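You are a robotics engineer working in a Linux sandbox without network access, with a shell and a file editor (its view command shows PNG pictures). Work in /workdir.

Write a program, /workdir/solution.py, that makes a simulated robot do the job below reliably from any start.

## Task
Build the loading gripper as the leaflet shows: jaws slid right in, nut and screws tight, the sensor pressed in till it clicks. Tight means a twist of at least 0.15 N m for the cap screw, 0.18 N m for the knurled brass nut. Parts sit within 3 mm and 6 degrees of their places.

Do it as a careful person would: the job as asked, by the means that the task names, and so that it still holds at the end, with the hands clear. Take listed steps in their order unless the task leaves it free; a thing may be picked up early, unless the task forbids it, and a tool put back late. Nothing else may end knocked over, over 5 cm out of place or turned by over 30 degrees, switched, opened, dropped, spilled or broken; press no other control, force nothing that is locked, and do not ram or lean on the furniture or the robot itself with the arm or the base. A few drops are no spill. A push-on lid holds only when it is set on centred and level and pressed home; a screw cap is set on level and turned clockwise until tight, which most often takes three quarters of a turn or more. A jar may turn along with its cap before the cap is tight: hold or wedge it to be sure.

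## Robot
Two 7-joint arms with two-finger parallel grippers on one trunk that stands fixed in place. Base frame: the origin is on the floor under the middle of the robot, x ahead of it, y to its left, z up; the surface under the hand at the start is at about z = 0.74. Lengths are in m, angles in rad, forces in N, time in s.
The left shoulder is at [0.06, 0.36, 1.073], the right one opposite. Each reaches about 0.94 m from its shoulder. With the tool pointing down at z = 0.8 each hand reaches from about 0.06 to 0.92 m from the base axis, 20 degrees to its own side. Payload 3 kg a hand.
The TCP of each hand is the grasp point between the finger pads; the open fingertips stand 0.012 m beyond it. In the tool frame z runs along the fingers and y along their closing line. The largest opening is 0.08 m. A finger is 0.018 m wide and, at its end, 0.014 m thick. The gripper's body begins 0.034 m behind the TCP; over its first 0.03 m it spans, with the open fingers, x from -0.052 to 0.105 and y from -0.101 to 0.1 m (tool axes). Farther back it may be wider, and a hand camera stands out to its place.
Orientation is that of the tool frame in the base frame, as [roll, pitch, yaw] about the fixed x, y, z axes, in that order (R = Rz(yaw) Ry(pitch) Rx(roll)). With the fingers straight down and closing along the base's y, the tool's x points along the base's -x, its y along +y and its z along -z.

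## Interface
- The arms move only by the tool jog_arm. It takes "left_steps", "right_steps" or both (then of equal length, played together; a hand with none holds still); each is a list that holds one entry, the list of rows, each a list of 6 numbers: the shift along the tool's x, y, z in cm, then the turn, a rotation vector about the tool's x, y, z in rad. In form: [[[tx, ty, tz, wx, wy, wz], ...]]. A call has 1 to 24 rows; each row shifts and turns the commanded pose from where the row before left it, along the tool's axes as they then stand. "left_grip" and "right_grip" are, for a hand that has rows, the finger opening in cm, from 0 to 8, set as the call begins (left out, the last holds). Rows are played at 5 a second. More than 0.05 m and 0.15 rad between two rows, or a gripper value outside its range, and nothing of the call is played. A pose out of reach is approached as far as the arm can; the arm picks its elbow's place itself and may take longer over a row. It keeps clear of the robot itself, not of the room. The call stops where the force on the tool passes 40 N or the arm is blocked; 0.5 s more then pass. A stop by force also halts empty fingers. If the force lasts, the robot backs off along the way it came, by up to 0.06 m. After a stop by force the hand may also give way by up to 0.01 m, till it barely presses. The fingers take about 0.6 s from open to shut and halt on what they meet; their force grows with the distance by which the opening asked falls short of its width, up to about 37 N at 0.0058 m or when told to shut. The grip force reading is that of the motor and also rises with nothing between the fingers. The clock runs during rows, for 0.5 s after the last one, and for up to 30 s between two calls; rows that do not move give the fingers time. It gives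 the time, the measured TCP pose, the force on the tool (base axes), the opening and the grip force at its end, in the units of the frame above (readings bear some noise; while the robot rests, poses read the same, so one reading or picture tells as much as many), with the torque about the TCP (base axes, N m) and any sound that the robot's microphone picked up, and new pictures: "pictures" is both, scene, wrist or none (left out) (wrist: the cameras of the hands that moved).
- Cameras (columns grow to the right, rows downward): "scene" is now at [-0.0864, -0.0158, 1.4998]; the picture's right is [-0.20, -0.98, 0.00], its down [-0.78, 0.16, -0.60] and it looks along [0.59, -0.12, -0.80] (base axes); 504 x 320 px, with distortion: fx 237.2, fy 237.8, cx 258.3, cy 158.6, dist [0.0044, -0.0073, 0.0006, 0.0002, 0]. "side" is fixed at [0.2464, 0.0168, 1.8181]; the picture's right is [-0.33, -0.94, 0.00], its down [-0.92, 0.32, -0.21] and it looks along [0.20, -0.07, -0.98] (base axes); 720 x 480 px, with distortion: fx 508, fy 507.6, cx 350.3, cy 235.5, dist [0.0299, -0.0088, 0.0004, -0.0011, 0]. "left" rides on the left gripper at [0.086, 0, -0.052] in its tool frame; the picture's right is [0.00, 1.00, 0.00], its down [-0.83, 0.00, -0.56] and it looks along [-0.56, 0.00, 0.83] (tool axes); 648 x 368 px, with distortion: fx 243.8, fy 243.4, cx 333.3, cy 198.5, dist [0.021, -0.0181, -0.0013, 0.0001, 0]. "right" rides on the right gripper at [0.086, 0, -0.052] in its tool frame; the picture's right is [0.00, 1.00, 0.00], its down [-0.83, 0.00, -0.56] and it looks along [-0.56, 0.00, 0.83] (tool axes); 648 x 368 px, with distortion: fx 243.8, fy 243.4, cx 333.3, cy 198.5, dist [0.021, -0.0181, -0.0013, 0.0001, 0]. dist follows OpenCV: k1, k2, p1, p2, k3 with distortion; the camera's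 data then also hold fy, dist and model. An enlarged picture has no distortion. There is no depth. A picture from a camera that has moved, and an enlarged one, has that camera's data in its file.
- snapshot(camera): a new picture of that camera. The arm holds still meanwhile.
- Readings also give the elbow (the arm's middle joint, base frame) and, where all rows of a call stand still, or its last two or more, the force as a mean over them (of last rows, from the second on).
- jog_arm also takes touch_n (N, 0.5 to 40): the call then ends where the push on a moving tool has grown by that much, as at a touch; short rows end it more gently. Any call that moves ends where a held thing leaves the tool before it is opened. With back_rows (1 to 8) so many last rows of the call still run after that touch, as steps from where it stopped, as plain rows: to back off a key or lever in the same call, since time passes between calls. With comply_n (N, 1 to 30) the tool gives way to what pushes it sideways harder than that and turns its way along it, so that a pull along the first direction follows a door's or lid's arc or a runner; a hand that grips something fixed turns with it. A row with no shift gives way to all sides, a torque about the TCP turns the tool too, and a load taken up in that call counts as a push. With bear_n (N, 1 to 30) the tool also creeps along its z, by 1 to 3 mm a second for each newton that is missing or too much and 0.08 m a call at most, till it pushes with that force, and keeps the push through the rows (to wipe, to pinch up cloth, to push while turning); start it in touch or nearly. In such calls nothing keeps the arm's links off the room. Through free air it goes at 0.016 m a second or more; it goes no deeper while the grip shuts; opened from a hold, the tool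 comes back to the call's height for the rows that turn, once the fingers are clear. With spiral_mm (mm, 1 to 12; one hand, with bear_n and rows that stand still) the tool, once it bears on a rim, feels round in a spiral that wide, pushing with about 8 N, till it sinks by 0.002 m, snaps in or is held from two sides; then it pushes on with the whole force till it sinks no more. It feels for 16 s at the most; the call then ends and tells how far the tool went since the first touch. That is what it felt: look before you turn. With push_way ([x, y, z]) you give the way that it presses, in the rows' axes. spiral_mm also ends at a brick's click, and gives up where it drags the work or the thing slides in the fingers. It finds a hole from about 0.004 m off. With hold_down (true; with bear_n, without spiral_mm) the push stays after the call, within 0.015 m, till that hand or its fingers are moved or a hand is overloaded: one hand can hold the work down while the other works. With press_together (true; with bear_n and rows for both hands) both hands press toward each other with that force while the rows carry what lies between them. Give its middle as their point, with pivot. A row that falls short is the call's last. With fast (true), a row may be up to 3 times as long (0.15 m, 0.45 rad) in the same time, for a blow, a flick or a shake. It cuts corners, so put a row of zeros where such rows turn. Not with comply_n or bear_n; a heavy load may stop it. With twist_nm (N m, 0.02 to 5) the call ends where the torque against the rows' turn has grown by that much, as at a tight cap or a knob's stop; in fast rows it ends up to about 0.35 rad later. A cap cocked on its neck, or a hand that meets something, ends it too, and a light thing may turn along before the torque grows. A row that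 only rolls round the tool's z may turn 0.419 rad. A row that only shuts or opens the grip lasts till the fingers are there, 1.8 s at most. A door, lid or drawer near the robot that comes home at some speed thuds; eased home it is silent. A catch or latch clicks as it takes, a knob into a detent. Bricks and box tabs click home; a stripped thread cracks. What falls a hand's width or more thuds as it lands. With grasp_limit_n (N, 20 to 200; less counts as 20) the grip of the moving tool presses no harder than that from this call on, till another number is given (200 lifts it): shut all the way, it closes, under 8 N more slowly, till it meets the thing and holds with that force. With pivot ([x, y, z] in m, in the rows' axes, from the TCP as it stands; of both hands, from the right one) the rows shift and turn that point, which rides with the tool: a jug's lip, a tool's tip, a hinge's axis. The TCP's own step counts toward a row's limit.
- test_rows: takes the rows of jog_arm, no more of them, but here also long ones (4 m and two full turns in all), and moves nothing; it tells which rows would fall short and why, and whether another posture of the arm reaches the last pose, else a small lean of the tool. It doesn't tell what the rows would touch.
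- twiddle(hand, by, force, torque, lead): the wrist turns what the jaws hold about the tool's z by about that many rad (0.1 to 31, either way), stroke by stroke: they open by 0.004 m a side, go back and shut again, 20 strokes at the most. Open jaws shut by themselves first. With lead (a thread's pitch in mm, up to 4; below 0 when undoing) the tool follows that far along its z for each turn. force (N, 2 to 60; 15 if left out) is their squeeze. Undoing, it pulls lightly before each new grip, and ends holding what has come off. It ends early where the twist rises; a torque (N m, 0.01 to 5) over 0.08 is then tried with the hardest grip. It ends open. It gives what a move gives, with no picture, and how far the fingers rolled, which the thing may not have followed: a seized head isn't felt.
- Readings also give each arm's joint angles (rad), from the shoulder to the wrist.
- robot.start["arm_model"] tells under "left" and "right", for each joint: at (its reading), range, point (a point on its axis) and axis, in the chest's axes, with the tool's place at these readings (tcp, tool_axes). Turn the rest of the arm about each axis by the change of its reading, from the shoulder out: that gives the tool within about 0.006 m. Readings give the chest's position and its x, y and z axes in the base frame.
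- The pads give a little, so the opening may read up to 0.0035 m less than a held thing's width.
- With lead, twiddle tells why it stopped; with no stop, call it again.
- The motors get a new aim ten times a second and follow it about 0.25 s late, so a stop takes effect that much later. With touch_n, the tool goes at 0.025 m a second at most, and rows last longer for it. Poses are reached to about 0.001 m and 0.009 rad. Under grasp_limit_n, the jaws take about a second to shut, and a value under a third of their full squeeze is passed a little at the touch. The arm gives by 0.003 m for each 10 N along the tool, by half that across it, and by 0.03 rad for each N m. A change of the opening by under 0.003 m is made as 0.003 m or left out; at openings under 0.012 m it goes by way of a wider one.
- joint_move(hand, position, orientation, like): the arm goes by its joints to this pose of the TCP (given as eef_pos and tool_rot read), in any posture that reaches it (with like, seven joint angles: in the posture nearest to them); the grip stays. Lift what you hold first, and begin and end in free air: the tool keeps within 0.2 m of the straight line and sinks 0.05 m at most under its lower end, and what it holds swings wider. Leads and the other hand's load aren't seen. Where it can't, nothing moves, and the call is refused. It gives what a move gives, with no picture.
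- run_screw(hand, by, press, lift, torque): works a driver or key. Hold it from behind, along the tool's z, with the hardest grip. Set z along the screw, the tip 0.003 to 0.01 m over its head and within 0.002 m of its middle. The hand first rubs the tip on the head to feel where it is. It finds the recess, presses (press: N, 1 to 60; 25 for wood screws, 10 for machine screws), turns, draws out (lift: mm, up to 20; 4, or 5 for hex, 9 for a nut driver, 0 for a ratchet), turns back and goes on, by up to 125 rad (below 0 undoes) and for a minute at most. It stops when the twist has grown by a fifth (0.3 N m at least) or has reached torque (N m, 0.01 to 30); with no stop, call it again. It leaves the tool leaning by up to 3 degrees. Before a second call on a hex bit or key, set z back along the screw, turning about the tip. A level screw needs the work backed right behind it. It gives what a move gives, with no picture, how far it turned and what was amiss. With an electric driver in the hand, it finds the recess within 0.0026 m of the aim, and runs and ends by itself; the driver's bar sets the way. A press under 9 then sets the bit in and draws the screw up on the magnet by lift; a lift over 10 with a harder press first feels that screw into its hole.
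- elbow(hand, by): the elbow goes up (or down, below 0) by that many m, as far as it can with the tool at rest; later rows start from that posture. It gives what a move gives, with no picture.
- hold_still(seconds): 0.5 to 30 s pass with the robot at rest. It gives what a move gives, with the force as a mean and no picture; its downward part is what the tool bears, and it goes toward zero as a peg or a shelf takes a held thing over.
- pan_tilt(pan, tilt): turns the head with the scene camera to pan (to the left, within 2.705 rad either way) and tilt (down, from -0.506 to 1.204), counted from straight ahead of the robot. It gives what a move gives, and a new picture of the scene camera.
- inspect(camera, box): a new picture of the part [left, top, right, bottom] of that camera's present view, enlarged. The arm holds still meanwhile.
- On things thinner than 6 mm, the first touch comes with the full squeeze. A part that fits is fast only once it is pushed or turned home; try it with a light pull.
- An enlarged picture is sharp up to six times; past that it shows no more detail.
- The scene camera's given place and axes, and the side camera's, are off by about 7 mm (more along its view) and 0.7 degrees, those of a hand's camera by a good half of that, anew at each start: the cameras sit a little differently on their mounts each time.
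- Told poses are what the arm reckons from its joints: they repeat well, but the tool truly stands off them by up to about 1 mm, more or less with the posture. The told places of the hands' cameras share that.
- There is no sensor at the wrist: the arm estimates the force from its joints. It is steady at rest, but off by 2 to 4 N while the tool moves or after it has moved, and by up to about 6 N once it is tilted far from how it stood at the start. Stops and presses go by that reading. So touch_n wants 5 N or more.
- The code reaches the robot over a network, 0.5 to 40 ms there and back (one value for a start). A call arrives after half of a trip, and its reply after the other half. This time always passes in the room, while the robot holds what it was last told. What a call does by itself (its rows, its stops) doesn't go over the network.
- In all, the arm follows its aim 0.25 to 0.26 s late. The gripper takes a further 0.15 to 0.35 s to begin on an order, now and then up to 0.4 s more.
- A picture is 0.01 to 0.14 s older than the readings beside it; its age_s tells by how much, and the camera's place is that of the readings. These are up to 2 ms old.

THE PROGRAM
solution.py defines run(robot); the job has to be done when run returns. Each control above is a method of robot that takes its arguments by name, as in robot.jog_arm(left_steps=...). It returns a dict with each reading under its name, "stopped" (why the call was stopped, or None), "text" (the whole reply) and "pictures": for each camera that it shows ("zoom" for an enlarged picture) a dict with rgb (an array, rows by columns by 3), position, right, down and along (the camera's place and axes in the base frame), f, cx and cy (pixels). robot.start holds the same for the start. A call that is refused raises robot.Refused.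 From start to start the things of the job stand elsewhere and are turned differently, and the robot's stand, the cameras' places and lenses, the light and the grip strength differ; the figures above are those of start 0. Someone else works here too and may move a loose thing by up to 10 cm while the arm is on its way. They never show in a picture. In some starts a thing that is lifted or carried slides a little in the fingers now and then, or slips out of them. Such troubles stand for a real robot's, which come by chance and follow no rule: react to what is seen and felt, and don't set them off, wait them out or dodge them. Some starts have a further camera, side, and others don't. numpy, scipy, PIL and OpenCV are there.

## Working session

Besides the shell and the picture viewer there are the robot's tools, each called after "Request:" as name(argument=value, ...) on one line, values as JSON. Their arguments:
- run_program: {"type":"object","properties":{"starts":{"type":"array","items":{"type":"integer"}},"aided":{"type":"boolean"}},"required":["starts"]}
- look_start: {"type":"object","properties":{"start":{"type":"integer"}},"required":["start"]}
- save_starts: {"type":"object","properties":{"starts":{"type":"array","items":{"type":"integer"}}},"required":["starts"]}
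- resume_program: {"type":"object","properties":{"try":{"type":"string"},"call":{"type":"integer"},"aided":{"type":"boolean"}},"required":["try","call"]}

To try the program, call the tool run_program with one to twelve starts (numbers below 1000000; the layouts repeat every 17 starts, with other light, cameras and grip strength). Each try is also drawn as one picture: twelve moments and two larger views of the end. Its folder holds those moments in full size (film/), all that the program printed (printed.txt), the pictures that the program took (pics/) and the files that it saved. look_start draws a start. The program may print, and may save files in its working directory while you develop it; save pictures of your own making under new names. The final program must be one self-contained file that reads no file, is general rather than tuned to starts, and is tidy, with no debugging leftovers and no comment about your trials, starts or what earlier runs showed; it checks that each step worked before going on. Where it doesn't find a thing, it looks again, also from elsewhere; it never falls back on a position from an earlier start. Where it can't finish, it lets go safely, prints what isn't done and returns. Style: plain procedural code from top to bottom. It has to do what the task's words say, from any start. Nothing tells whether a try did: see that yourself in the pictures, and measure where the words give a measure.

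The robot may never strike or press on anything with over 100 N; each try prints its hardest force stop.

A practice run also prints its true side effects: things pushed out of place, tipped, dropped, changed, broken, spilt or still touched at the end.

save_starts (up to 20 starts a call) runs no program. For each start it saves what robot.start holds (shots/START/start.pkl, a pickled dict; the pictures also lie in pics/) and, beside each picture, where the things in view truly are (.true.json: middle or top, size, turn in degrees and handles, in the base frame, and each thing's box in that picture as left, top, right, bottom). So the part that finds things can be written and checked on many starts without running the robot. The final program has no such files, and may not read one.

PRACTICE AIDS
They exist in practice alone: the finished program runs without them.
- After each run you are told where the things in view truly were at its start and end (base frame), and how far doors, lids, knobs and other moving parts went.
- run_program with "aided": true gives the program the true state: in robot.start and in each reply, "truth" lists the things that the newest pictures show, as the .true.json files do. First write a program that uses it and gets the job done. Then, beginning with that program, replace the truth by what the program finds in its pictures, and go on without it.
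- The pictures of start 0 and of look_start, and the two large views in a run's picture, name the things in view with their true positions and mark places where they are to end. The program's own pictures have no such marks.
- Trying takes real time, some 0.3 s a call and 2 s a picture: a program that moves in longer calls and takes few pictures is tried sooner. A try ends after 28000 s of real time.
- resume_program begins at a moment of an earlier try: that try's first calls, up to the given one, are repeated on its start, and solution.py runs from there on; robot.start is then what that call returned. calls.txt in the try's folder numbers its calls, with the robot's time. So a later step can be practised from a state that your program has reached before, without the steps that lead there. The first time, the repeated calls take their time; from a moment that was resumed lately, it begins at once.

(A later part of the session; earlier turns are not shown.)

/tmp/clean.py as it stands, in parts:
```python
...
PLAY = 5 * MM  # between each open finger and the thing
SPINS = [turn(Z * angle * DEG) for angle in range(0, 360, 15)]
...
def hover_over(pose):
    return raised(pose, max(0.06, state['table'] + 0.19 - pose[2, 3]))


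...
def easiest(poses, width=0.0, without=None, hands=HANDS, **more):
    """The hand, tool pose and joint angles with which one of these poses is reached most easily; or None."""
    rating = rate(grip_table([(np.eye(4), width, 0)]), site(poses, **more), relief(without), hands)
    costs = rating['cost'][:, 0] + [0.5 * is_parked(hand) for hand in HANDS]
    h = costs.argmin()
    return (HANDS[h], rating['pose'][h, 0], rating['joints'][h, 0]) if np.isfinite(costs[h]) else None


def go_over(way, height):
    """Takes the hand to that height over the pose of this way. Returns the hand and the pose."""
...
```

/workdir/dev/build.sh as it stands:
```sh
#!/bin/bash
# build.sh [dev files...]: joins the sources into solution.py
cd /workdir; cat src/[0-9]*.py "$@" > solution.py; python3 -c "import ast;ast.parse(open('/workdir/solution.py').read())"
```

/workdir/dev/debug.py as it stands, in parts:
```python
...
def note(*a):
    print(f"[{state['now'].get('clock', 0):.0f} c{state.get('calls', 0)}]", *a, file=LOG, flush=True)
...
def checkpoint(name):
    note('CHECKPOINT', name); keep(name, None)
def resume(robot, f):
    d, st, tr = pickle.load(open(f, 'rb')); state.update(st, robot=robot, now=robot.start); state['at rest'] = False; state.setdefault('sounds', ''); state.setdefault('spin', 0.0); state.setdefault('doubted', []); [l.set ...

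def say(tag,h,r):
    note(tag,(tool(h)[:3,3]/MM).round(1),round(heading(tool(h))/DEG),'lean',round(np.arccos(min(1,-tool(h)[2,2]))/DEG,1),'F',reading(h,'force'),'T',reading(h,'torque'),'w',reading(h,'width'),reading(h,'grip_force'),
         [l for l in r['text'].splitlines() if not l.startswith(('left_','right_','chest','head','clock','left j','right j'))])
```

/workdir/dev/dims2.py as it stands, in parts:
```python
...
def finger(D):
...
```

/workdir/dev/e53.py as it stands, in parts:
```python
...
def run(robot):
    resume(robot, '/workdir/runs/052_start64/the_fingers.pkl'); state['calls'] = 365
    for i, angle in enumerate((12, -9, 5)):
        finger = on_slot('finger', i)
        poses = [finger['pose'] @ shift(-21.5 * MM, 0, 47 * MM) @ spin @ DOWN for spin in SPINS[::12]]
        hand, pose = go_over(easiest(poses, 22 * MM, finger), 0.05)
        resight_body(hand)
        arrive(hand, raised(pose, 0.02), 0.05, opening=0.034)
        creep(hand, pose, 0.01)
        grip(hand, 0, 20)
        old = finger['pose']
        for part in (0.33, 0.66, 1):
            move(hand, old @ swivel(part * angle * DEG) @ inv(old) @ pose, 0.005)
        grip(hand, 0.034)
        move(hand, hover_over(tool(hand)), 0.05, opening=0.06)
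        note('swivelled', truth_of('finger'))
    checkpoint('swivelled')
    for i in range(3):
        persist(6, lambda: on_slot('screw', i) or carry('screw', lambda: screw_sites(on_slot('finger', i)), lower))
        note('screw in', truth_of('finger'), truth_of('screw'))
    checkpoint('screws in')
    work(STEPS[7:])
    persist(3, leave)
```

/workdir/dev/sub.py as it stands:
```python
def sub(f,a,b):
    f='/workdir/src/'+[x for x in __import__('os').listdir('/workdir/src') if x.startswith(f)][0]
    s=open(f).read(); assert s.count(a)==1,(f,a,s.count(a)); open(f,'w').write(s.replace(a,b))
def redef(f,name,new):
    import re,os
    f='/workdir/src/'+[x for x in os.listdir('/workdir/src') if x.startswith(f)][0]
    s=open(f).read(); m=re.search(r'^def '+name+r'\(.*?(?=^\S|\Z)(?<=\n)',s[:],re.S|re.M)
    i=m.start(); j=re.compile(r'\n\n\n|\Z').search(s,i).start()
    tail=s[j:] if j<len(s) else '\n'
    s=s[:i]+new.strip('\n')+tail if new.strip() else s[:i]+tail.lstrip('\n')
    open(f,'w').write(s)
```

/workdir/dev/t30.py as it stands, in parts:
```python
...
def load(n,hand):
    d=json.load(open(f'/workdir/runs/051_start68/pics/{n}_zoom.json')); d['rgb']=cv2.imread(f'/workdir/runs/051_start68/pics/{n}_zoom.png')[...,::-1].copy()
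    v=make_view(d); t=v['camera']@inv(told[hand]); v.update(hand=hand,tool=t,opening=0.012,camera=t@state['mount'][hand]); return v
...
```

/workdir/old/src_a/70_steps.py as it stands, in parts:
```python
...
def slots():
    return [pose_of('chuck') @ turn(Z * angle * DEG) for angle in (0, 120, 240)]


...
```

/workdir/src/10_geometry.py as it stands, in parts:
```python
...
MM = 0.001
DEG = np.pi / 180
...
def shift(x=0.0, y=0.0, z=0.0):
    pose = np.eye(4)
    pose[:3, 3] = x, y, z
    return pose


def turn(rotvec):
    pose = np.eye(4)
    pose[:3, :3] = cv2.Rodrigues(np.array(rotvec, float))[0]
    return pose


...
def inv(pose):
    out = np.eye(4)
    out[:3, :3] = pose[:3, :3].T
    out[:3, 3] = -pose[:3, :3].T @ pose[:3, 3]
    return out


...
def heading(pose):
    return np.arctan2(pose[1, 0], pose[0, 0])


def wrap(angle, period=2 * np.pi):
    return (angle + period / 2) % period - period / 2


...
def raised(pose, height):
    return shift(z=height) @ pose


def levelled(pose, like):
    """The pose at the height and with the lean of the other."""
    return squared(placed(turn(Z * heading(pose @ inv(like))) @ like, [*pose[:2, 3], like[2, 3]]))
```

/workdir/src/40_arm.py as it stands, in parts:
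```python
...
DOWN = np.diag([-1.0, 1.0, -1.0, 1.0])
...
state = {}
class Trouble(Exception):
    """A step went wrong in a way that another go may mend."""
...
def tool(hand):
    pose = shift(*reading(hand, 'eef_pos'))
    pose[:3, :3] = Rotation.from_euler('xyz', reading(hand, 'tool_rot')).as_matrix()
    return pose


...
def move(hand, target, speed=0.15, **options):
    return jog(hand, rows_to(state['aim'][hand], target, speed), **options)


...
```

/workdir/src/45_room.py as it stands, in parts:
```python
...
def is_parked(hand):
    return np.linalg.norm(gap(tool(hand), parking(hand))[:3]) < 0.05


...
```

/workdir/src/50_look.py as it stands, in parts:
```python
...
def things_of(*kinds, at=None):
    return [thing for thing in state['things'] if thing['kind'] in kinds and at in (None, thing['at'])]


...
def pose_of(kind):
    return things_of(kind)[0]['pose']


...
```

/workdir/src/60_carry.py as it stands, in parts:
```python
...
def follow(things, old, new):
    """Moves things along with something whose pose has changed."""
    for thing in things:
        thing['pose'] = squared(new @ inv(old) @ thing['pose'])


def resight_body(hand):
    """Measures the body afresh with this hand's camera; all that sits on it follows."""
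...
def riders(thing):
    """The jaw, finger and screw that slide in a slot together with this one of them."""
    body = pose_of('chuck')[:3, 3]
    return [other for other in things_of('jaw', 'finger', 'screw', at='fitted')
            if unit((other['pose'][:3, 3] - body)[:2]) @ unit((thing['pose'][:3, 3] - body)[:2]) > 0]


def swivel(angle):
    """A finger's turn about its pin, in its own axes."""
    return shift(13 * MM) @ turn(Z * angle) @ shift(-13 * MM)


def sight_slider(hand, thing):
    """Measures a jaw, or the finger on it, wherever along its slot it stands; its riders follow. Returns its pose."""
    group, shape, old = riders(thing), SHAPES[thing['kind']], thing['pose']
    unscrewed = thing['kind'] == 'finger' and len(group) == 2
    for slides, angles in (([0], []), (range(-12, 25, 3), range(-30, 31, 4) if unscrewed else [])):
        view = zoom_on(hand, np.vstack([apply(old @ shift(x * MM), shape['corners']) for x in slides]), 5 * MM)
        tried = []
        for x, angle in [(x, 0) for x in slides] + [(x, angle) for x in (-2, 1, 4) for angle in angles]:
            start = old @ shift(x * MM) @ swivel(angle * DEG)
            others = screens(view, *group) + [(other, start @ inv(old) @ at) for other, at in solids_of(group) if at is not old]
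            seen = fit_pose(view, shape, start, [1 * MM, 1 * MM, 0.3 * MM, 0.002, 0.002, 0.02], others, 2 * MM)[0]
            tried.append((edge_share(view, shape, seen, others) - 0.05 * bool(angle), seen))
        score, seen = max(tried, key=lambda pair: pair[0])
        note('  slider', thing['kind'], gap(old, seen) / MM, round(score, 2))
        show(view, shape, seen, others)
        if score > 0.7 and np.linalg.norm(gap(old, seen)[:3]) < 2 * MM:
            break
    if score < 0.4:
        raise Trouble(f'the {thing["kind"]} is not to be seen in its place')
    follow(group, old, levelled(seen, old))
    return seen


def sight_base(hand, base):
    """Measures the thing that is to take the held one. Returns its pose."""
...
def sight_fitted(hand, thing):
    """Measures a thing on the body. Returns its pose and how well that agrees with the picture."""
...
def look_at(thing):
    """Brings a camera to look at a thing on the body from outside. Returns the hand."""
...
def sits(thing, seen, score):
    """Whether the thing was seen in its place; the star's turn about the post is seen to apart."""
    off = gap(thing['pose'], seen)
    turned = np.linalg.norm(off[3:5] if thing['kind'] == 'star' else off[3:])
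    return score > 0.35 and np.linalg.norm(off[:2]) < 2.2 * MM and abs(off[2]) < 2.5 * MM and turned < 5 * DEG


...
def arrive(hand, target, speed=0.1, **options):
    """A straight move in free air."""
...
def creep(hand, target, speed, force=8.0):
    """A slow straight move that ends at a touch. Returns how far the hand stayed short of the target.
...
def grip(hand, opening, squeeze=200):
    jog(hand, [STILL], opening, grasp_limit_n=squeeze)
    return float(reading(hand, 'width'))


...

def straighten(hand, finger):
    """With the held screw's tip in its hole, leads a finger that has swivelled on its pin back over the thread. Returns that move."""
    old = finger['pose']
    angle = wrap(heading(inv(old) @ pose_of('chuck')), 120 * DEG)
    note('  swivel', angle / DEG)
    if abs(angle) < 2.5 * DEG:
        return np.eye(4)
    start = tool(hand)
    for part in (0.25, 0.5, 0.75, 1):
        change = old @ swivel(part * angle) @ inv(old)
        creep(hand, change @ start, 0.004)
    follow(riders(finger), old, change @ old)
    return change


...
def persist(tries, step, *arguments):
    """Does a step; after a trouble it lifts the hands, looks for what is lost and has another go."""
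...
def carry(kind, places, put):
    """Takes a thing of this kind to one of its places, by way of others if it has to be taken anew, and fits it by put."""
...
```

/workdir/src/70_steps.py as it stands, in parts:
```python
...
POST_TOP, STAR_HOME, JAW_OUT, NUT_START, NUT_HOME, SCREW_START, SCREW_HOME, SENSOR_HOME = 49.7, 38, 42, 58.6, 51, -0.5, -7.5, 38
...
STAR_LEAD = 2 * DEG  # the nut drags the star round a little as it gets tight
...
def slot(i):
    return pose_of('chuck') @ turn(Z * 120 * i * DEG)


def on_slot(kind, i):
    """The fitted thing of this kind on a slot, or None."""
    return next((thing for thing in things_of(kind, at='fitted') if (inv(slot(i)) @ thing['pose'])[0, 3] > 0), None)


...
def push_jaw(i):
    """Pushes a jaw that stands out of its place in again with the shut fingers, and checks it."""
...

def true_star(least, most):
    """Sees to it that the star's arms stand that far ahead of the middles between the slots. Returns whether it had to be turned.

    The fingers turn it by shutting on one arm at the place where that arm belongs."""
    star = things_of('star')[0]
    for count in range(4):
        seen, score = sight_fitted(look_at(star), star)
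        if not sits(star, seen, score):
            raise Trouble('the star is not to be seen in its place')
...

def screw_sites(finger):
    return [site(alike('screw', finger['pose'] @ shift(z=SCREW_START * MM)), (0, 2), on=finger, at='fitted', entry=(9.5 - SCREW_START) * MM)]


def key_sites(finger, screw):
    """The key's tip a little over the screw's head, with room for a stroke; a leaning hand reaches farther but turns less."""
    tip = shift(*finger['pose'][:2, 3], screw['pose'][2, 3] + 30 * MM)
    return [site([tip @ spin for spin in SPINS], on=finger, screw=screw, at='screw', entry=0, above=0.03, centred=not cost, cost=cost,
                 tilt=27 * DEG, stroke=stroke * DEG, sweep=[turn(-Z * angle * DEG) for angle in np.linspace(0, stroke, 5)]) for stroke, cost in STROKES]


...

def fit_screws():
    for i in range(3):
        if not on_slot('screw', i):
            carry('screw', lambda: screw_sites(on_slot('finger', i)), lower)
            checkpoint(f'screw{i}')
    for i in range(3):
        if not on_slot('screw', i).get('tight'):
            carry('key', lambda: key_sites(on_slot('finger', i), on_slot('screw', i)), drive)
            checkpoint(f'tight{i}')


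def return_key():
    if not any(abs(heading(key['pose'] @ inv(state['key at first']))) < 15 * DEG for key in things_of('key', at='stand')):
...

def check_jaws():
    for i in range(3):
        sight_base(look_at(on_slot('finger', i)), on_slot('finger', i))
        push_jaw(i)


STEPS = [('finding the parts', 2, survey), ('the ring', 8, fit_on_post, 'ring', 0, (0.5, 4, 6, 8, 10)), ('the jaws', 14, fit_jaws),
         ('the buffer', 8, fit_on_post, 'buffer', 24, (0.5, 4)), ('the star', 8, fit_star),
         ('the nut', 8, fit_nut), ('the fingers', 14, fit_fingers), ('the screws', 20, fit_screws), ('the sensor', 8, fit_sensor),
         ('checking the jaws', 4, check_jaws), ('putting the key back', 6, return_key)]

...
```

```bash
cd /workdir && grep -E "swivel|screw in|slider|TROUBLE|CHECKPOINT|spiral|STOP" runs/053_start64/log.txt | head -90; sed -n '/swivel -\?[0-9]/,+6p' runs/053_start64/log.txt | head -50
```

```text
[608 c376] swivelled [([0.582, -0.008, 0.848], None), ([0.516, 0.029, 0.848], None), ([0.585, 0.067, 0.848], None)]
[624 c387] swivelled [([0.582, -0.008, 0.848], None), ([0.516, 0.027, 0.848], None), ([0.585, 0.067, 0.848], None)]
[639 c398] swivelled [([0.58, -0.008, 0.848], None), ([0.516, 0.027, 0.848], None), ([0.585, 0.067, 0.848], None)]
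[639 c398] CHECKPOINT swivelled
[726 c442]   slider finger [ 0.605  0.07   0.033  0.731 -1.523 41.85 ] 0.35
[726 c443]   slider finger [  1.048  -2.111  -0.565   0.308  -5.774 210.508] 0.77
[726 c444] TROUBLE the screw has slid in the fingers 
[730 c449]   slider finger [-0.134  0.122 -0.302 -0.718 -6.579 -0.045] 0.92
[734 c452]   swivel -12.145244182340939
[743 c463] screw in [([0.58, -0.008, 0.848], None), ([0.516, 0.027, 0.848], None), ([0.583, 0.068, 0.848], None)] [([0.591, -0.093, 0.745], None), ([0.655, -0.195, 0.745], None), ([0.584, 0.072, 0.835], None)]
[832 c504]   slider finger [-0.616 -0.102 -0.31   0.043 -0.804  7.609] 0.32
[832 c505]   slider finger [  -1.105    1.935   -0.379   -1.04    -0.679 -152.373] 0.69
[838 c508]   swivel 9.074565372048111
[847 c519] screw in [([0.58, -0.008, 0.848], None), ([0.516, 0.028, 0.848], None), ([0.583, 0.068, 0.848], None)] [([0.591, -0.093, 0.745], None), ([0.512, 0.03, 0.835], None), ([0.584, 0.072, 0.835], None)]
[919 c561]   slider finger [-0.453 -0.62  -0.37  -0.427 -0.854 21.353] 0.47
[919 c562]   slider finger [-0.15  -1.283 -0.25  -0.152 -1.143 79.699] 0.74
[926 c565]   swivel -4.360567960221466
[934 c576] screw in [([0.581, -0.009, 0.848], None), ([0.516, 0.028, 0.848], None), ([0.583, 0.068, 0.848], None)] [([0.583, -0.011, 0.835], None), ([0.512, 0.03, 0.835], None), ([0.584, 0.072, 0.835], None)]
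[934 c576] CHECKPOINT screws in
[953 c595]   slider finger [-0.769 -0.039  0.035 -0.418 -0.054 -3.866] 0.26
[953 c596]   slider finger [-1.493 -1.401 -0.062 -0.604 -0.464 72.384] 0.51
[953 c598]   slider finger [ 0.108  0.063 -0.581 -1.283 -1.161 19.467] 0.59
[953 c599]   slider finger [ 0.598  0.03  -0.515  0.871 -0.328 26.599] 0.62
[997 c625]   slider finger [  0.029  -0.159  -0.574  -1.629  -0.552 -22.992] 0.6
[997 c626]   slider finger [  0.832  -0.426  -0.293   0.871  -0.447 -24.079] 0.61
[1043 c655]   slider finger [-0.175  0.283 -0.549 -2.413 -0.046 -8.377] 0.61
[1043 c656]   slider finger [-0.093  0.224 -0.504 -1.426  0.076 -8.814] 0.63
[1051 c661] STOP jog_arm stopped in row 17 (right hand): the torque grew by the amount asked; the commanded pose is now the measured one
[1055 c663] STOP jog_arm stopped in row 13 (right hand): the torque grew by the amount asked; the commanded pose is now the measured one
[1061 c669]   slider finger [-0.549 -0.302 -0.746  1.04   0.008 10.923] 0.64
[1061 c670]   slider finger [-0.441 -0.309 -0.589  0.242 -0.5   13.867] 0.65
[1063 c672] CHECKPOINT tight0
[1068 c679]   slider finger [  0.199   0.122   0.041   1.115  -0.013 -10.128] 0.48
[1068 c680]   slider finger [  0.222   0.085  -0.014   1.286   0.311 -12.703] 0.43
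[1068 c682]   slider finger [ 0.231  0.034  0.044  0.689 -0.079 -1.63 ] 0.49
[1068 c683]   slider finger [  0.268  -0.221   0.079   0.822  -1.031 -10.177] 0.43
[1114 c711]   slider finger [-0.566 -0.032 -0.134  0.554  0.527 -7.782] 0.47
[1114 c712]   slider finger [-1.718  0.091  0.042  1.021 -0.218  1.467] 0.43
[1173 c745]   slider finger [  0.729   0.246   0.355  -0.482  -0.366 -25.382] 0.51
[1173 c746]   slider finger [  0.76    0.327   0.133   0.489  -0.889 -24.548] 0.48
[1182 c750] STOP jog_arm stopped in row 24 (right hand): the torque grew by the amount asked; the commanded pose is now the measured one
[1186 c752] STOP jog_arm stopped in row 14 (right hand): the torque grew by the amount asked; the commanded pose is now the measured one
[1196 c759]   slider finger [  0.222   0.125  -0.054   0.017  -0.238 -29.046] 0.49
[1196 c760]   slider finger [  0.22   -0.139   0.156  -0.165  -1.012 -40.115] 0.44
[1198 c762] CHECKPOINT tight1
[1205 c769]   slider finger [ 0.341 -0.934 -0.59   1.457  0.699 78.731] 0.79
[1205 c771]   slider finger [ 0.063  0.06  -0.697  1.148  0.253  0.699] 0.79
[1296 c821]   slider finger [ 0.604  0.143 -0.776  1.862  0.622 -6.967] 0.77
[1387 c873]   slider finger [-0.501 -0.287 -0.876  1.595 -0.3   17.301] 0.75
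[1393 c877] STOP jog_arm stopped in row 14 (right hand): the torque grew by the amount asked; the commanded pose is now the measured one
[1397 c879] STOP jog_arm stopped in row 13 (right hand): the torque grew by the amount asked; the commanded pose is now the measured one
[1405 c885]   slider finger [ -0.349   0.371  -0.561   1.403  -0.199 -17.927] 0.76
[1406 c887] CHECKPOINT tight2
[1406 c887] CHECKPOINT the screws
[1456 c931] CHECKPOINT sensor in
[1469 c941] CHECKPOINT the sensor
[1474 c945]   slider finger [-0.096  0.019 -0.673  2.045 -0.902 -6.523] 0.67
[1474 c946]   slider finger [-0.166  0.055 -0.526  1.077 -0.886 -4.477] 0.66
[1481 c950]   slider finger [  0.594   0.443  -0.305  -1.701  -1.069 -53.883] 0.67
[1481 c951]   slider finger [  0.711   0.369  -0.657  -0.25    0.504 -53.42 ] 0.7
[1485 c955]   slider finger [-0.268 -0.325 -0.659  3.271 -0.398 -0.187] 0.74
[1485 c955] CHECKPOINT checking the jaws
[1514 c982] CHECKPOINT putting the key back
[734 c452]   swivel -12.145244182340939
[735 c453]   creep [ 0.498 -0.161  0.095  1.093  0.053  2.992] [ 1.2 -0.3  0.7] 
[736 c454]   creep [ 0.223 -0.492  0.199  2.115  2.061 -0.028] [ 1.5 -0.7 -0.8] 
[737 c455]   creep [ 0.078  0.682  0.194  2.136  2.066 -3.035] [ 1.3 -1.8 -0.8] 
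[737 c456]   creep [-0.115 -0.134  1.001  2.249  2.116  0.957] [ 1.5 -0.9  0.7] 
[739 c457]   creep [-0.147 -0.223  0.94  -2.85   2.163 -2.84 ] [ 2.3 -0.7  0.1] 
[743 c462]   body [-0.041  0.042  0.128  0.     0.     0.451] 0.94
[838 c508]   swivel 9.074565372048111
[839 c509]   creep [ 0.194  0.205 -0.137  0.353 -1.049  1.983] [-0.4  0.5  0.8] 
[840 c510]   creep [ 0.168 -0.211 -0.244 -2.369 -1.065 -1.72 ] [ 0.4  0.2 -0.4] 
[841 c511]   creep [ 0.107 -0.105 -0.446 -2.179 -0.108 -1.352] [0.1 0.9 0.4] 
[841 c512]   creep [ 0.082  0.108 -0.55  -3.987 -1.155 -0.998] [0.4 0.3 0.5] 
[842 c513]   creep [ 0.913  0.329  0.138  0.812  3.067 -0.136] [0.7 0.3 1.3] 
[847 c518]   body [ 0.258  0.023 -0.569 -0.    -0.     0.484] 0.88
[926 c565]   swivel -4.360567960221466
[927 c566]   creep [-0.764 -0.006 -0.514  2.076  2.021  2.21 ] [2.4 0.2 2.4] 
[928 c567]   creep [-0.979 -0.294 -0.588  2.769  0.048  2.96 ] [ 2.4 -1.7  1.1] 
[928 c568]   creep [-0.957 -0.069 -0.332 -0.053  0.098 -2.078] [ 2.3 -0.7  0.3] 
[929 c569]   creep [-0.82  -0.038 -0.047  2.712  0.114  0.85 ] [ 1.9 -0.3  0.9] 
[930 c570]   creep [-0.489 -0.151  0.006  0.021 -1.479  2.026] [ 1.5 -0.1  0.7] 
[934 c575]   body [-0.111  0.166  0.06  -0.    -0.     1.684] 0.93
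```

```bash
cd /workdir && ls runs/053_start64 | grep -v "^s0" ; ls runs/051_start68; ls runs/053_start64/film | head -20; cat > /tmp/sw.py <<'EOF'
import pickle, glob, sys, numpy as np
for d in sorted(glob.glob('/workdir/runs/052_start*')) + ['/workdir/runs/053_start64']:
    out = []
    for n in ('the_fingers', 'screw2', 'screws_in', 'the_screws', 'checking_the_jaws'):
        try: _, st, _ = pickle.load(open(f'{d}/{n}.pkl', 'rb'))
        except Exception as e: continue
        ch = [t for t in st['things'] if t['kind'] == 'chuck'][0]['pose']
        a = []
        for t in st['things']:
            if t['kind'] == 'finger':
                r = np.linalg.inv(ch) @ t['pose']; h = np.degrees(np.arctan2(r[1, 0], r[0, 0])); a.append((round(h / 120) % 3, round((h + 60) % 120 - 60, 1)))
        out.append(n + str([x for _, x in sorted(a)]))
    print(d[-11:], *out)
EOF
python3 /tmp/sw.py
```

```text
calls.txt
checking_the_jaws.pkl
film
film.png
log.txt
look484.pkl
look540.pkl
pics
printed.txt
putting_the_key_back.pkl
screws_in.pkl
sensor_in.pkl
solution.py
swivelled.pkl
the_screws.pkl
the_sensor.pkl
tight0.pkl
tight1.pkl
tight2.pkl
calls.txt
film
film.png
pics
printed.txt
solution.py
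00_0s.png
01_36s.png
02_109s.png
03_153s.png
04_211s.png
05_293s.png
06_466s.png
07_639s.png
08_913s.png
09_1126s.png
10_1318s.png
11_1517s.png
052_start63 the_fingers[np.float64(0.7), np.float64(0.3), np.float64(-1.6)] screw2[np.float64(0.5), np.float64(0.6), np.float64(-1.8)] the_screws[np.float64(-0.5), np.float64(-1.3), np.float64(-3.0)] checking_the_jaws[np.float64(-1.1), np.float64(-1.5), np.float64(-2.6)]
052_start64 the_fingers[np.float64(0.1), np.float64(-0.3), np.float64(-0.2)] screw2[np.float64(-0.0), np.float64(-0.6), np.float64(-0.5)] the_screws[np.float64(-0.9), np.float64(-0.5), np.float64(-1.7)] checking_the_jaws[np.float64(-1.4), np.float64(-1.1), np.float64(-1.0)]
052_start66 the_fingers[np.float64(-0.2), np.float64(-0.3), np.float64(-0.1)] screw2[np.float64(-0.8), np.float64(-1.0), np.float64(0.1)] the_screws[np.float64(-1.5), np.float64(-0.4), np.float64(-0.8)] checking_the_jaws[np.float64(-1.5), np.float64(-0.5), np.float64(-1.2)]
052_start68 the_fingers[np.float64(-0.0), np.float64(0.0), np.float64(-0.3)] screw2[np.float64(0.3), np.float64(0.6), np.float64(-0.4)] the_screws[np.float64(3.3), np.float64(-2.7), np.float64(-0.1)] checking_the_jaws[np.float64(2.5), np.float64(-1.8), np.float64(-0.0)]
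052_start71 the_fingers[np.float64(-0.5), np.float64(-0.4), np.float64(-0.4)] screw2[np.float64(-0.9), np.float64(-0.2), np.float64(0.0)] the_screws[np.float64(1.3), np.float64(1.0), np.float64(-1.1)] checking_the_jaws[np.float64(1.5), np.float64(0.8), np.float64(-1.2)]
052_start74 the_fingers[np.float64(0.2), np.float64(0.2), np.float64(-0.2)] screw2[np.float64(0.1), np.float64(-0.0), np.float64(0.1)] the_screws[np.float64(-1.7), np.float64(-0.8), np.float64(-0.7)] checking_the_jaws[np.float64(-1.3), np.float64(0.3), np.float64(-1.3)]
052_start75 the_fingers[np.float64(-0.0), np.float64(0.2), np.float64(0.4)] screw2[np.float64(0.2), np.float64(0.6), np.float64(0.2)] the_screws[np.float64(1.3), np.float64(-1.8), np.float64(-1.4)] checking_the_jaws[np.float64(0.2), np.float64(-1.8), np.float64(-1.1)]
052_start76 the_fingers[np.float64(0.0), np.float64(0.2), np.float64(0.3)] screw2[np.float64(-0.0), np.float64(0.6), np.float64(0.4)] the_screws[np.float64(-0.6), np.float64(-1.5), np.float64(-1.6)] checking_the_jaws[np.float64(-0.8), np.float64(-1.4), np.float64(-1.5)]
052_start77 the_fingers[np.float64(0.5), np.float64(0.2), np.float64(-0.8)] screw2[np.float64(0.0), np.float64(0.0), np.float64(-0.8)] the_screws[np.float64(-0.5), np.float64(0.7), np.float64(-2.1)] checking_the_jaws[np.float64(-0.6), np.float64(0.9), np.float64(-2.6)]
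052_start78 the_fingers[np.float64(0.4), np.float64(0.5), np.float64(0.1)] screw2[np.float64(0.0), np.float64(0.3), np.float64(0.5)] the_screws[np.float64(-0.5), np.float64(-1.5), np.float64(-1.6)] checking_the_jaws[np.float64(0.1), np.float64(-0.5), np.float64(-0.9)]
053_start64 screws_in[np.float64(-0.0), np.float64(-0.0), np.float64(0.0)] the_screws[np.float64(4.6), np.float64(-4.9), np.float64(4.1)] checking_the_jaws[np.float64(4.3), np.float64(-8.0), np.float64(4.1)]
```

```bash
cd /workdir && cat dev/t29.py; grep -n "def levelled" -A12 src/*.py; grep -n "def fit_pose" -A45 src/30_fit.py; grep -n "def edge_share" -A14 src/*.py; grep -n "def screens" -A14 src/*.py; grep -n "def solids_of" -A12 src/*.py
```

```text
import cv2,glob,sys,numpy as np
fs=sorted(glob.glob(f'/workdir/runs/{sys.argv[1]}/pics/*zoom.png'),key=lambda f:int(f.split('/')[-1].split('_')[0]))
fs=[f for f in fs if int(sys.argv[2])<=int(f.split('/')[-1].split('_')[0])<=int(sys.argv[3])]
W=int(sys.argv[4]) if len(sys.argv)>4 else 216; cols=1728//W; ims=[]
for f in fs:
    i=cv2.resize(cv2.imread(f),(W,W*368//648),interpolation=cv2.INTER_AREA); cv2.putText(i,f.split('/')[-1].split('_')[0],(2,14),0,0.5,(0,255,255),1); ims.append(i)
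while len(ims)%cols: ims.append(np.zeros_like(ims[0]))
cv2.imwrite('/workdir/v/a.png',np.vstack([np.hstack(ims[i:i+cols]) for i in range(0,len(ims),cols)])); print(len(fs))
src/10_geometry.py:80:def levelled(pose, like):
src/10_geometry.py-81-    """The pose at the height and with the lean of the other."""
src/10_geometry.py-82-    return squared(placed(turn(Z * heading(pose @ inv(like))) @ like, [*pose[:2, 3], like[2, 3]]))
86:def fit_pose(view, shape, pose, sigmas, others=(), reach=3 * MM, axes=None):
87-    """Moves the pose till the shape's edges lie on the picture's.
88-
89-    sigmas say how far it may shift and turn along the given axes (its own if left out).
90-    Returns the pose and the share of the shape's edges that were found."""
91-    axes = squared(pose if axes is None else axes)
92-    held, change, sigmas = squared(inv(axes) @ pose), np.zeros(6), np.array(sigmas, float)
93-    scale = view['f'] / np.linalg.norm(view['camera'][:3, 3] - apply(pose, shape['middle']))
94-    width, share = max(reach * scale, 3.0), 0.0
95-    while True:
96-        points, tangents = seen_edges(view, shape, pose, others)
97-        if len(points) < 12:
98-            return pose, 0.0
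99-        pixels, normals, offsets, strengths = find_edges(view, pose, points, tangents, width)
100-        last = width <= 3.0
101-        for spread in (1.3, 1.0, 1.0) if last else np.geomspace(width / 1.5, max(width / 4, 1.3), 4):
102-            now = np.sum((project(view, apply(pose, points)) - pixels) * normals, axis=1)
103-            misses, weights = choose_edges(offsets - now[:, None], strengths, spread)
104-            slopes = np.array([np.sum((project(view, apply(axes @ nudge(change + d) @ held, points)) - pixels) * normals,
105-                                      axis=1) - now for d in np.eye(6) * 1e-5]).T / 1e-5 * sigmas
106-            trust = weights / (4 * spread ** 2)
107-            change += sigmas * np.linalg.solve(slopes.T @ (slopes * trust[:, None]) + np.eye(6),
108-                                               slopes.T @ (misses * trust) - change / sigmas)
109-            pose = axes @ nudge(change) @ held
110-            share = np.mean((np.abs(misses) < 1.5) & (weights > 0.1))
111-        if last:
112-            return pose, share
113-        width = max(width / 2.2, 3.0)
114-
115-
116-def make_view(picture):
117-    camera = np.eye(4)
118-    camera[:3] = np.c_[picture['right'], picture['down'], picture['along'], picture['position']]
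119-    smooth = cv2.GaussianBlur(np.float32(255 * (picture['rgb'] / 255) ** 0.8), (0, 0), 0.8)
120-    grain = np.median(np.linalg.norm(smooth[:, 2:] - smooth[:, :-2], axis=2)) / 2
121-    return {'rgb': picture['rgb'], 'smooth': smooth, 'noise': max(1.0, 1.6 * grain),
122-            'camera': squared(camera), 'f': picture['f'], 'centre': np.array([picture['cx'], picture['cy']])}
src/35_find.py:86:def edge_share(view, shape, pose, others=(), slack=0.25 * MM):
src/35_find.py-87-    """How well the picture's edges lie on the shape's, from 0 to 1."""
src/35_find.py-88-    points, tangents = seen_edges(view, shape, pose, others)
src/35_find.py-89-    if len(points) < 12:
src/35_find.py-90-        return 0.0
src/35_find.py-91-    spread = max(0.9, slack * scale_at(view, pose[:3, 3]))
src/35_find.py-92-    offsets, strengths = find_edges(view, pose, points, tangents, 2 * spread + 1)[2:]
src/35_find.py-93-    return np.mean((np.minimum(strengths / 3, 1) * np.exp(-0.5 * (offsets / spread) ** 2)).max(1))
src/35_find.py-94-
src/35_find.py-95-
src/35_find.py-96-def shown_share(view, shape, pose, others=()):
src/35_find.py-97-    """The share of the shape that is in the picture and not behind or inside the others."""
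src/35_find.py-98-    points = apply(pose, np.vstack(list(shape['filling'].values())))
src/35_find.py-99-    pixels = project(view, points)
src/35_find.py-100-    shown = (pixels > 3).all(1) & (pixels < np.array(view['rgb'].shape[1::-1]) - 4).all(1)
src/50_look.py:42:def screens(view, *without):
src/50_look.py-43-    """All that may hide something in this picture, but for the given things."""
src/50_look.py-44-    if 'fingers' not in view:
src/50_look.py-45-        view['fingers'] = hand_solid(view)
src/50_look.py-46-    return [view['fingers']] + [(SHAPES[thing['kind']], where(thing, view)) for thing in state['things']
src/50_look.py-47-                                if not any(thing is one for one in without)]
src/50_look.py-48-
src/50_look.py-49-
src/50_look.py-50-def where(thing, view):
src/50_look.py-51-    """The thing's pose; if the picture's hand holds it, as it was when the picture was taken."""
src/50_look.py-52-    held = state['held'].get(view['hand'])
src/50_look.py-53-    return view['tool'] @ held[1] if held and held[0] is thing else thing['pose']
src/50_look.py-54-
src/50_look.py-55-
src/50_look.py-56-def overview(stations):
src/35_find.py:52:def solids_of(things):
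src/35_find.py-53-    return [(SHAPES[thing['kind']], thing['pose']) for thing in things]
src/35_find.py-54-
src/35_find.py-55-
src/35_find.py-56-def scale_at(view, point):
src/35_find.py-57-    """Pixels to a metre."""
src/35_find.py-58-    return view['f'] / np.linalg.norm(view['camera'][:3, 3] - point)
src/35_find.py-59-
src/35_find.py-60-
src/35_find.py-61-def look_up(image, pixels, outside=0):
src/35_find.py-62-    u, v = np.moveaxis(np.rint(pixels).astype(int), -1, 0)
src/35_find.py-63-    inside = (u >= 0) & (v >= 0) & (u < image.shape[1]) & (v < image.shape[0])
src/35_find.py-64-    return np.where(inside, image[np.where(inside, v, 0), np.where(inside, u, 0)], outside)
```

```bash
cd /workdir && cp -r src old/src_053 && cat > /tmp/ed.py <<'EOF'
exec(open('dev/sub.py').read())
sub('60', '''    return shift(13 * MM) @ turn(Z * angle) @ shift(-13 * MM)
''', '''    return shift(13 * MM) @ turn(Z * angle) @ shift(-13 * MM)


def askew(finger):
    """The turn that would bring a finger in line with its slot."""
    return wrap(heading(inv(finger['pose']) @ pose_of('chuck')), 120 * DEG)
''')
sub('60', '''    unscrewed = thing['kind'] == 'finger' and len(group) == 2
    for slides, angles in (([0], []), (range(-12, 25, 3), range(-30, 31, 4) if unscrewed else [])):
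''', '''    swivels = [[], range(-30, 31, 4), (-7, -3.5, 3.5, 7)][len(group) - 1] if thing['kind'] == 'finger' else []
    for slides, angles in (([0], []), (range(-12, 25, 3), swivels)):
''')
redef('60', 'straighten', '''def straighten(hand, finger):
    """With the held screw's tip in its hole, leads a finger that has swivelled on its pin back over the thread. Returns that move."""
    old, angle, start, change = finger['pose'], askew(finger), tool(hand), np.eye(4)
    note('  swivel', angle / DEG)
    for part in (0.25, 0.5, 0.75, 1) if abs(angle) > 2.5 * DEG else ():
        change = old @ swivel(part * angle) @ inv(old)
        creep(hand, change @ start, 0.004)
    follow(riders(finger), old, change @ old)
    return change
''')
redef('70', 'true_star', '''def pinch_straight(thing, places, width):
    """Turns a thing on the body by shutting the fingers on an arm of it at a place where that arm belongs."""
    hand, pose = go_over(easiest([place @ spin @ DOWN for place in places for spin in SPINS[::12]], width, thing), 0.05)
    local = inv(pose_of('chuck')) @ pose
    resight_body(hand)
    pose = pose_of('chuck') @ local
    arrive(hand, raised(pose, 0.018), 0.05, opening=width + 2 * PLAY)
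    if creep(hand, pose, 0.01) > 2 * MM:
        raise Trouble(f'the fingers came down on the {thing["kind"]}')
    grip(hand, 0, 20)
    say('  pinch', hand, state['now'])
    grip(hand, width + 2 * PLAY)
    move(hand, hover_over(pose), 0.1)


def true_star(least, most):
    """Sees to it that the star's arms stand that far ahead of the middles between the slots. Returns whether it had to be turned."""
    star = things_of('star')[0]
    for count in range(4):
        seen, score = sight_fitted(look_at(star), star)
        if not sits(star, seen, score):
            raise Trouble('the star is not to be seen in its place')
        star['pose'] = levelled(seen, star['pose'])
        ahead = wrap(heading(inv(slot(0)) @ seen) - 60 * DEG, 120 * DEG)
        note('star ahead', ahead / DEG)
        if least < ahead < most:
            return count > 0
        arms = [slot(i) @ turn(Z * (60 * DEG + STAR_LEAD)) @ shift(34 * MM, 0, (STAR_HOME + 11) * MM) for i in range(3)]
        pinch_straight(star, arms, 0.01 + 0.09 * abs(ahead - STAR_LEAD))
    raise Trouble('the star does not stay turned as it should')
''')
sub('70', '''def screw_sites(finger):''', '''def true_finger(finger, limit):
    """Sees to it that a finger stands in line with its slot within that angle. Returns whether it had to be turned."""
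    for count in range(4):
        sight_base(look_at(finger), finger)
        angle = askew(finger)
        note('finger askew', angle / DEG)
        if abs(angle) < limit:
            return count > 0
        pinch_straight(finger, [finger['pose'] @ swivel(angle) @ shift(-21.5 * MM, 0, 47 * MM)], 0.022 + 0.03 * abs(angle))
        follow(riders(finger), finger['pose'], finger['pose'] @ swivel(askew(finger)))
    raise Trouble('a finger does not stand straight')


def screw_sites(finger):''')
EOF
python3 /tmp/ed.py && cat > dev/e54.py <<'EOF'
def truth_of(name):
    s = state['robot'].snapshot(camera='left' if not is_parked('left') else 'right')
    return [{k: v for k, v in t.items() if k not in ('box', 'name', 'size')} for t in s.get('truth', []) if name in t['name']]
def run(robot):
    resume(robot, '/workdir/runs/053_start64/checking_the_jaws.pkl'); state['calls'] = 955
    state['held'] = dict(state['held'])
    note('held', {h: t['kind'] for h, (t, _) in state['held'].items()})
    for i in range(3):
        try: true_finger(on_slot('finger', i), 2.5 * DEG)
        except Trouble as t: note('TROUBLE', t)
        note('truth', truth_of('finger'), truth_of('screw'))
    persist(3, leave)
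EOF
dev/build.sh dev/debug.py dev/e54.py; grep -n "def travel" -B12 -A32 src/45_room.py
```

```text
93-    room = headroom(reliefs[-1:], points)[:, 0]
94-    return room.min() >= min(20 * MM, room[0] - 2 * MM, room[-1] - 2 * MM) and room[len(room) // 2] > 8 * MM
95-
96-
97-def parking(hand):
98-    return shift(0.36, 0.47 * SIDE[hand], state['table'] + 0.34) @ DOWN
99-
100-
101-def is_parked(hand):
102-    return np.linalg.norm(gap(tool(hand), parking(hand))[:3]) < 0.05
103-
104-
105:def travel(hand, pose, joints=None):
106-    """Takes the hand to a pose in free air, over whatever is in the way. The other hand makes room."""
107-    other = HANDS[hand == 'left']
108-    if not np.allclose(pose, parking(hand)) and not is_parked(other):
109-        travel(other, parking(other))
110-    joints, margin = postures(hand, pose[None], None if joints is None else joints[None])
111-    if margin[0] < 0:
112-        raise Trouble(f'the {hand} hand cannot reach there')
113-    reliefs, here, now = relief(), tool(hand), reading(hand, 'joint angles')
114-    routes = [[]]
115-    for height, back in ((0.21, 0), (0.28, 0), (0.35, 0), (0.35, 0.12)):
116-        first, last = (shift(-back, 0, max(0, state['table'] + height - end[2, 3])) @ end for end in (here, pose))
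117-        routes += [[(first, now)], [(last, joints[0])], [(first, now), (last, joints[0])]]
118-    for route in sorted(routes, key=len):
119-        stops = [(stop, *postures(hand, stop[None], seed[None])) for stop, seed in route] + [(pose, joints, margin)]
120-        path = [now] + [angles[0] for _, angles, _ in stops]
121-        if all(m[0] >= 0 for _, _, m in stops) and all(clear_between(hand, a, b, reliefs) for a, b in zip(path, path[1:])):
122-            for stop, angles, _ in stops:
123-                joint_move(hand, stop, angles[0])
124-            return
125-    raise Trouble(f'the {hand} hand has no clear way there')
```

Request:
resume_program(try="053_start64", call=955, aided=true)

```text
start 64: the program ran to its end; ended at 1678 s after 175 calls; force stops 0; side effects: none; picture: runs/054_start64/film.png
truly, at the start (base frame, m): base jaw middle [0.545, 0.159, 0.757], turned 64.0 degrees; gripper finger middle [0.513, -0.091, 0.765], turned -157.0 degrees; base jaw middle [0.49, 0.188, 0.757], turned 93.0 degrees; gripper finger middle [0.765, 0.38, 0.765], turned -27.0 degrees; base jaw middle [0.444, 0.401, 0.757], turned -90.0 degrees; gripper finger middle [0.675, 0.287, 0.765], turned -157.0 degrees; bronze ring middle [0.361, 0.117, 0.752], turned -122.0 degrees; blue buffer middle [0.458, 0.049, 0.747], turned 100.0 degrees; pusher star middle [0.372, -0.095, 0.747], turned 147.0 degrees; cap screw middle [0.591, -0.093, 0.745], turned -169.0 degrees; cap screw middle [0.655, -0.195, 0.745], turned -133.0 degrees; cap screw middle [0.425, -0.243, 0.745], turned 151.0 degrees; knurled brass nut middle [0.416, -0.194, 0.746], turned 44.0 degrees; green sensor middle [0.499, -0.398, 0.749], turned 74.0 degrees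; cross-handled hex key middle [0.67, -0.096, 0.798], turned -54.0 degrees; screw rack middle [0.51, -0.24, 0.754], turned -90.0 degrees
truly, at the end (base frame, m): base jaw middle [0.518, 0.03, 0.813], turned -180.0 degrees; gripper finger middle [0.58, -0.008, 0.848], turned -56.0 degrees; base jaw middle [0.581, 0.066, 0.813], turned 59.0 degrees; gripper finger middle [0.516, 0.028, 0.848], turned 174.0 degrees; base jaw middle [0.581, -0.006, 0.813], turned -61.0 degrees; gripper finger middle [0.583, 0.068, 0.848], turned 64.0 degrees; bronze ring middle [0.56, 0.03, 0.808], turned -141.0 degrees; blue buffer middle [0.56, 0.03, 0.827], turned -164.0 degrees; pusher star middle [0.555, 0.022, 0.84], turned 149.0 degrees; cap screw middle [0.584, -0.011, 0.828], turned 164.0 degrees; cap screw middle [0.512, 0.03, 0.828], turned 79.0 degrees; cap screw middle [0.584, 0.072, 0.828], turned 47.0 degrees; knurled brass nut middle [0.56, 0.03, 0.853], turned 83.0 degrees; green sensor middle [0.509, 0.118, 0.801], turned 146.0 degrees; plated sleeve middle [0.425, -0.66, 0.769], turned -16.0 degrees; plated sleeve middle [0.497, -0.66, 0.769], turned 95.0 degrees
```

```bash
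cd /workdir && grep -E "askew|slider|TROUBLE|pinch|STOP" runs/054_start64/log.txt | cut -c1-190 | head -70; cat > /tmp/ed.py <<'EOF'
exec(open('dev/sub.py').read())
sub('60', '''    swivels = [[], range(-30, 31, 4), (-7, -3.5, 3.5, 7)][len(group) - 1] if thing['kind'] == 'finger' else []
    for slides, angles in (([0], []), (range(-12, 25, 3), swivels)):
''', '''    swivels = range(-30, 31, 4) if thing['kind'] == 'finger' and (len(group) == 2 or not state['held']) else []
    for slides, angles in (([0], []), (range(-12, 25, 3), swivels)):
''')
redef('70', 'true_finger', '''def true_finger(finger):
    """Sees to it that a finger stands in line with its slot; that can only be mended while its screw is loose."""
    for count in range(3):
        sight_base(look_at(finger), finger)
        angle = askew(finger)
        note('finger askew', angle / DEG)
        if abs(angle) < (2.5, 2.5, 5)[count] * DEG:
            return
        pinch_straight(finger, [finger['pose'] @ swivel(angle) @ shift(-21.5 * MM, 0, 47 * MM)], 0.022 + 0.03 * abs(angle))
        follow(riders(finger), finger['pose'], finger['pose'] @ swivel(angle))
    raise Trouble('a finger does not stand straight')
''')
redef('70', 'fit_screws', '''def fit_screws():
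    for i in range(3):
        if not on_slot('screw', i):
            carry('screw', lambda: screw_sites(on_slot('finger', i)), lower)
            checkpoint(f'screw{i}')
    loose = [i for i in range(3) if not on_slot('screw', i).get('tight')]
    for i in () if state['held'] else loose:
        true_finger(on_slot('finger', i))
    for i in loose:
        carry('key', lambda: key_sites(on_slot('finger', i), on_slot('screw', i)), drive)
        checkpoint(f'tight{i}')
''')
redef('70', 'check_jaws', '''def check_jaws():
    for i in range(3):
        sight_base(look_at(on_slot('finger', i)), on_slot('finger', i))
        push_jaw(i)
    note('askew at last', [askew(finger) / DEG for finger in things_of('finger')])
    if any(abs(askew(finger)) > 6 * DEG for finger in things_of('finger')):
        raise Trouble('a finger is not straight')
''')
EOF
python3 /tmp/ed.py; diff -r src old/src_051 | grep -c '^[<>]'; cat dev/sub.py
```

```text
[1476 c959]   slider finger [ 0.006 -0.058 -0.748  1.084 -0.916 -5.379] 0.66
[1476 c960]   slider finger [-0.267 -0.017 -0.649  0.292 -0.705 -4.065] 0.65
[1476 c960] finger askew -4.091674636397813
[1488 c966]   pinch [573.9  51.4 870. ] -120 lean 0.2 F [0.8 0.  0.4] T [ 0.03  0.02 -0.08] w 0.0218 17.1 []
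[1497 c973]   slider finger [ 0.33  -1.12  -0.289  0.065 -0.892 63.888] 0.61
[1497 c974]   slider finger [ 0.216 -0.987 -0.519  0.211 -0.951 67.659] 0.65
[1497 c974] finger askew -3.8765573242019915
[1509 c980]   pinch [574.1  51.9 870.5] -120 lean 0.2 F [ 1.6 -1.1  0.7] T [0.29 0.26 0.04] w 0.0218 18.8 []
[1518 c987]   slider finger [-0.191 -0.793 -0.659  0.387 -1.101 65.841] 0.63
[1518 c988]   slider finger [-0.058 -0.738 -0.676  0.663 -0.735 68.557] 0.65
[1518 c988] finger askew -3.927997570185019
[1530 c994]   pinch [573.8  51.8 870.3] -120 lean 0.2 F [ 2.  -1.5  0. ] T [ 0.11  0.31 -0.03] w 0.0218 18.6 []
[1538 c1001]   slider finger [-0.149 -0.874 -0.619  0.613 -1.335 67.229] 0.62
[1538 c1002]   slider finger [ 0.02  -0.919 -0.518 -0.064 -0.816 67.581] 0.64
[1538 c1002] finger askew -3.872077799032052
[1550 c1008]   pinch [574.4  51.7 870.5] -120 lean 0.2 F [ 1.4 -0.8  0.6] T [0.19 0.28 0.01] w 0.0218 19.0 []
[1552 c1010] TROUBLE a finger does not stand straight
[1556 c1015]   slider finger [-0.16  -0.007 -0.392 -1.071 -0.707 -0.991] 0.67
[1556 c1016]   slider finger [-0.179 -0.046 -0.718 -0.231  0.828 -3.194] 0.73
[1556 c1016] finger askew 8.175226758185463
[1566 c1022]   pinch [534.7  28.2 870.5] -180 lean 0.3 F [ 0.8 -4.8  0.3] T [0.11 0.22 0.07] w 0.022 17.0 []
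[1572 c1029]   slider finger [  0.236   0.802  -0.211   0.211  -0.011 -22.31 ] 0.37
[1572 c1030]   slider finger [   0.17     1.911   -0.683   -0.386    0.541 -113.272] 0.68
[1572 c1030] finger askew 6.490046625817142
[1581 c1036]   pinch [534.5  28.  870.2] 180 lean 0.3 F [ 1.2 -3.1  0.4] T [-0.24  0.25  0.05] w 0.022 17.4 []
[1587 c1043]   slider finger [  0.246   0.282  -0.225   0.004   0.071 -17.232] 0.36
[1587 c1044]   slider finger [   0.103    1.437   -0.702   -0.219    0.846 -110.425] 0.67
[1587 c1044] finger askew 6.326930029926143
[1596 c1050]   pinch [534.1  28.2 870.3] 180 lean 0.1 F [ 1.  -2.4  0.5] T [-0.07  0.14  0.08] w 0.022 18.3 []
[1602 c1057]   slider finger [  0.239   0.375  -0.265  -0.171  -0.358 -17.332] 0.36
[1602 c1058]   slider finger [   0.095    1.488   -0.712   -0.872    0.396 -105.614] 0.66
[1602 c1058] finger askew 6.051291528139981
[1611 c1064]   pinch [534.4  28.4 870.5] 180 lean 0.3 F [ 1.9 -4.2  0.9] T [ 0.13  0.31 -0.01] w 0.022 17.5 []
[1613 c1066] TROUBLE a finger does not stand straight
[1619 c1071]   slider finger [ 0.071  0.108 -0.322  3.408 -1.454  2.367] 0.68
[1619 c1072]   slider finger [ 0.221  0.135 -0.537  2.036 -0.38   3.534] 0.67
[1619 c1072] finger askew -4.306430000244424
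[1628 c1078]   pinch [572.9   6.8 870.6] -60 lean 0.2 F [-1.6 -0.5 -0.5] T [0.05 0.03 0.02] w 0.0218 18.5 []
[1634 c1085]   slider finger [ 0.082 -0.178 -0.211 -0.032  0.094  5.317] 0.31
[1634 c1086]   slider finger [ 0.037 -1.128 -0.595  1.595 -0.127 82.352] 0.62
[1634 c1086] finger askew -4.718278247085853
[1643 c1092]   pinch [572.6   6.3 870.7] -60 lean 0.1 F [ 1.1 -0.7 -0.2] T [0.09 0.2  0.04] w 0.0218 18.5 []
[1648 c1099]   slider finger [ 0.059 -0.218 -0.216  0.038  0.059 10.006] 0.31
[1648 c1100]   slider finger [ 0.047 -1.023 -0.621  1.464  0.03  77.671] 0.63
[1648 c1100] finger askew -4.450110839872172
[1657 c1106]   pinch [572.5   6.5 870.7] -60 lean 0.1 F [ 1.3 -0.7 -0.7] T [ 0.15  0.2  -0.14] w 0.0218 19.6 []
[1663 c1113]   slider finger [-0.009 -0.276 -0.202  0.052  0.07   2.312] 0.3
[1663 c1114]   slider finger [ 0.004 -1.174 -0.566  1.833 -0.173 75.657] 0.64
[1663 c1114] finger askew -4.334699757183359
[1672 c1120]   pinch [572.4   6.7 870.7] -60 lean 0.2 F [ 1.4 -2.3  1.2] T [ 0.    0.19 -0.14] w 0.0218 19.4 []
[1674 c1122] TROUBLE a finger does not stand straight
94
def sub(f,a,b):
    f='/workdir/src/'+[x for x in __import__('os').listdir('/workdir/src') if x.startswith(f)][0]
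    s=open(f).read(); assert s.count(a)==1,(f,a,s.count(a)); open(f,'w').write(s.replace(a,b))
def redef(f,name,new):
    import re,os
    f='/workdir/src/'+[x for x in os.listdir('/workdir/src') if x.startswith(f)][0]
    s=open(f).read(); m=re.search(r'^def '+name+r'\(.*?(?=^\S|\Z)(?<=\n)',s[:],re.S|re.M)
    i=m.start(); j=re.compile(r'\n\n\n|\Z').search(s,i).start()
    tail=s[j:] if j<len(s) else '\n'
    s=s[:i]+new.strip('\n')+tail if new.strip() else s[:i]+tail.lstrip('\n')
    open(f,'w').write(s)
```

```bash
cd /workdir && cat > /tmp/ed.py <<'EOF'
exec(open('dev/sub.py').read())
sub('70', """         ('checking the jaws', 4, check_jaws), ('putting the key back', 6, return_key)]""",
          """         ('putting the key back', 6, return_key), ('checking the jaws', 4, check_jaws)]""")
EOF
python3 /tmp/ed.py; sed -i 's/enumerate((12, -9, 5))/enumerate((-14, 10, -6))/' dev/e53.py; dev/build.sh dev/debug.py dev/e53.py
```

```text
(no output)
```

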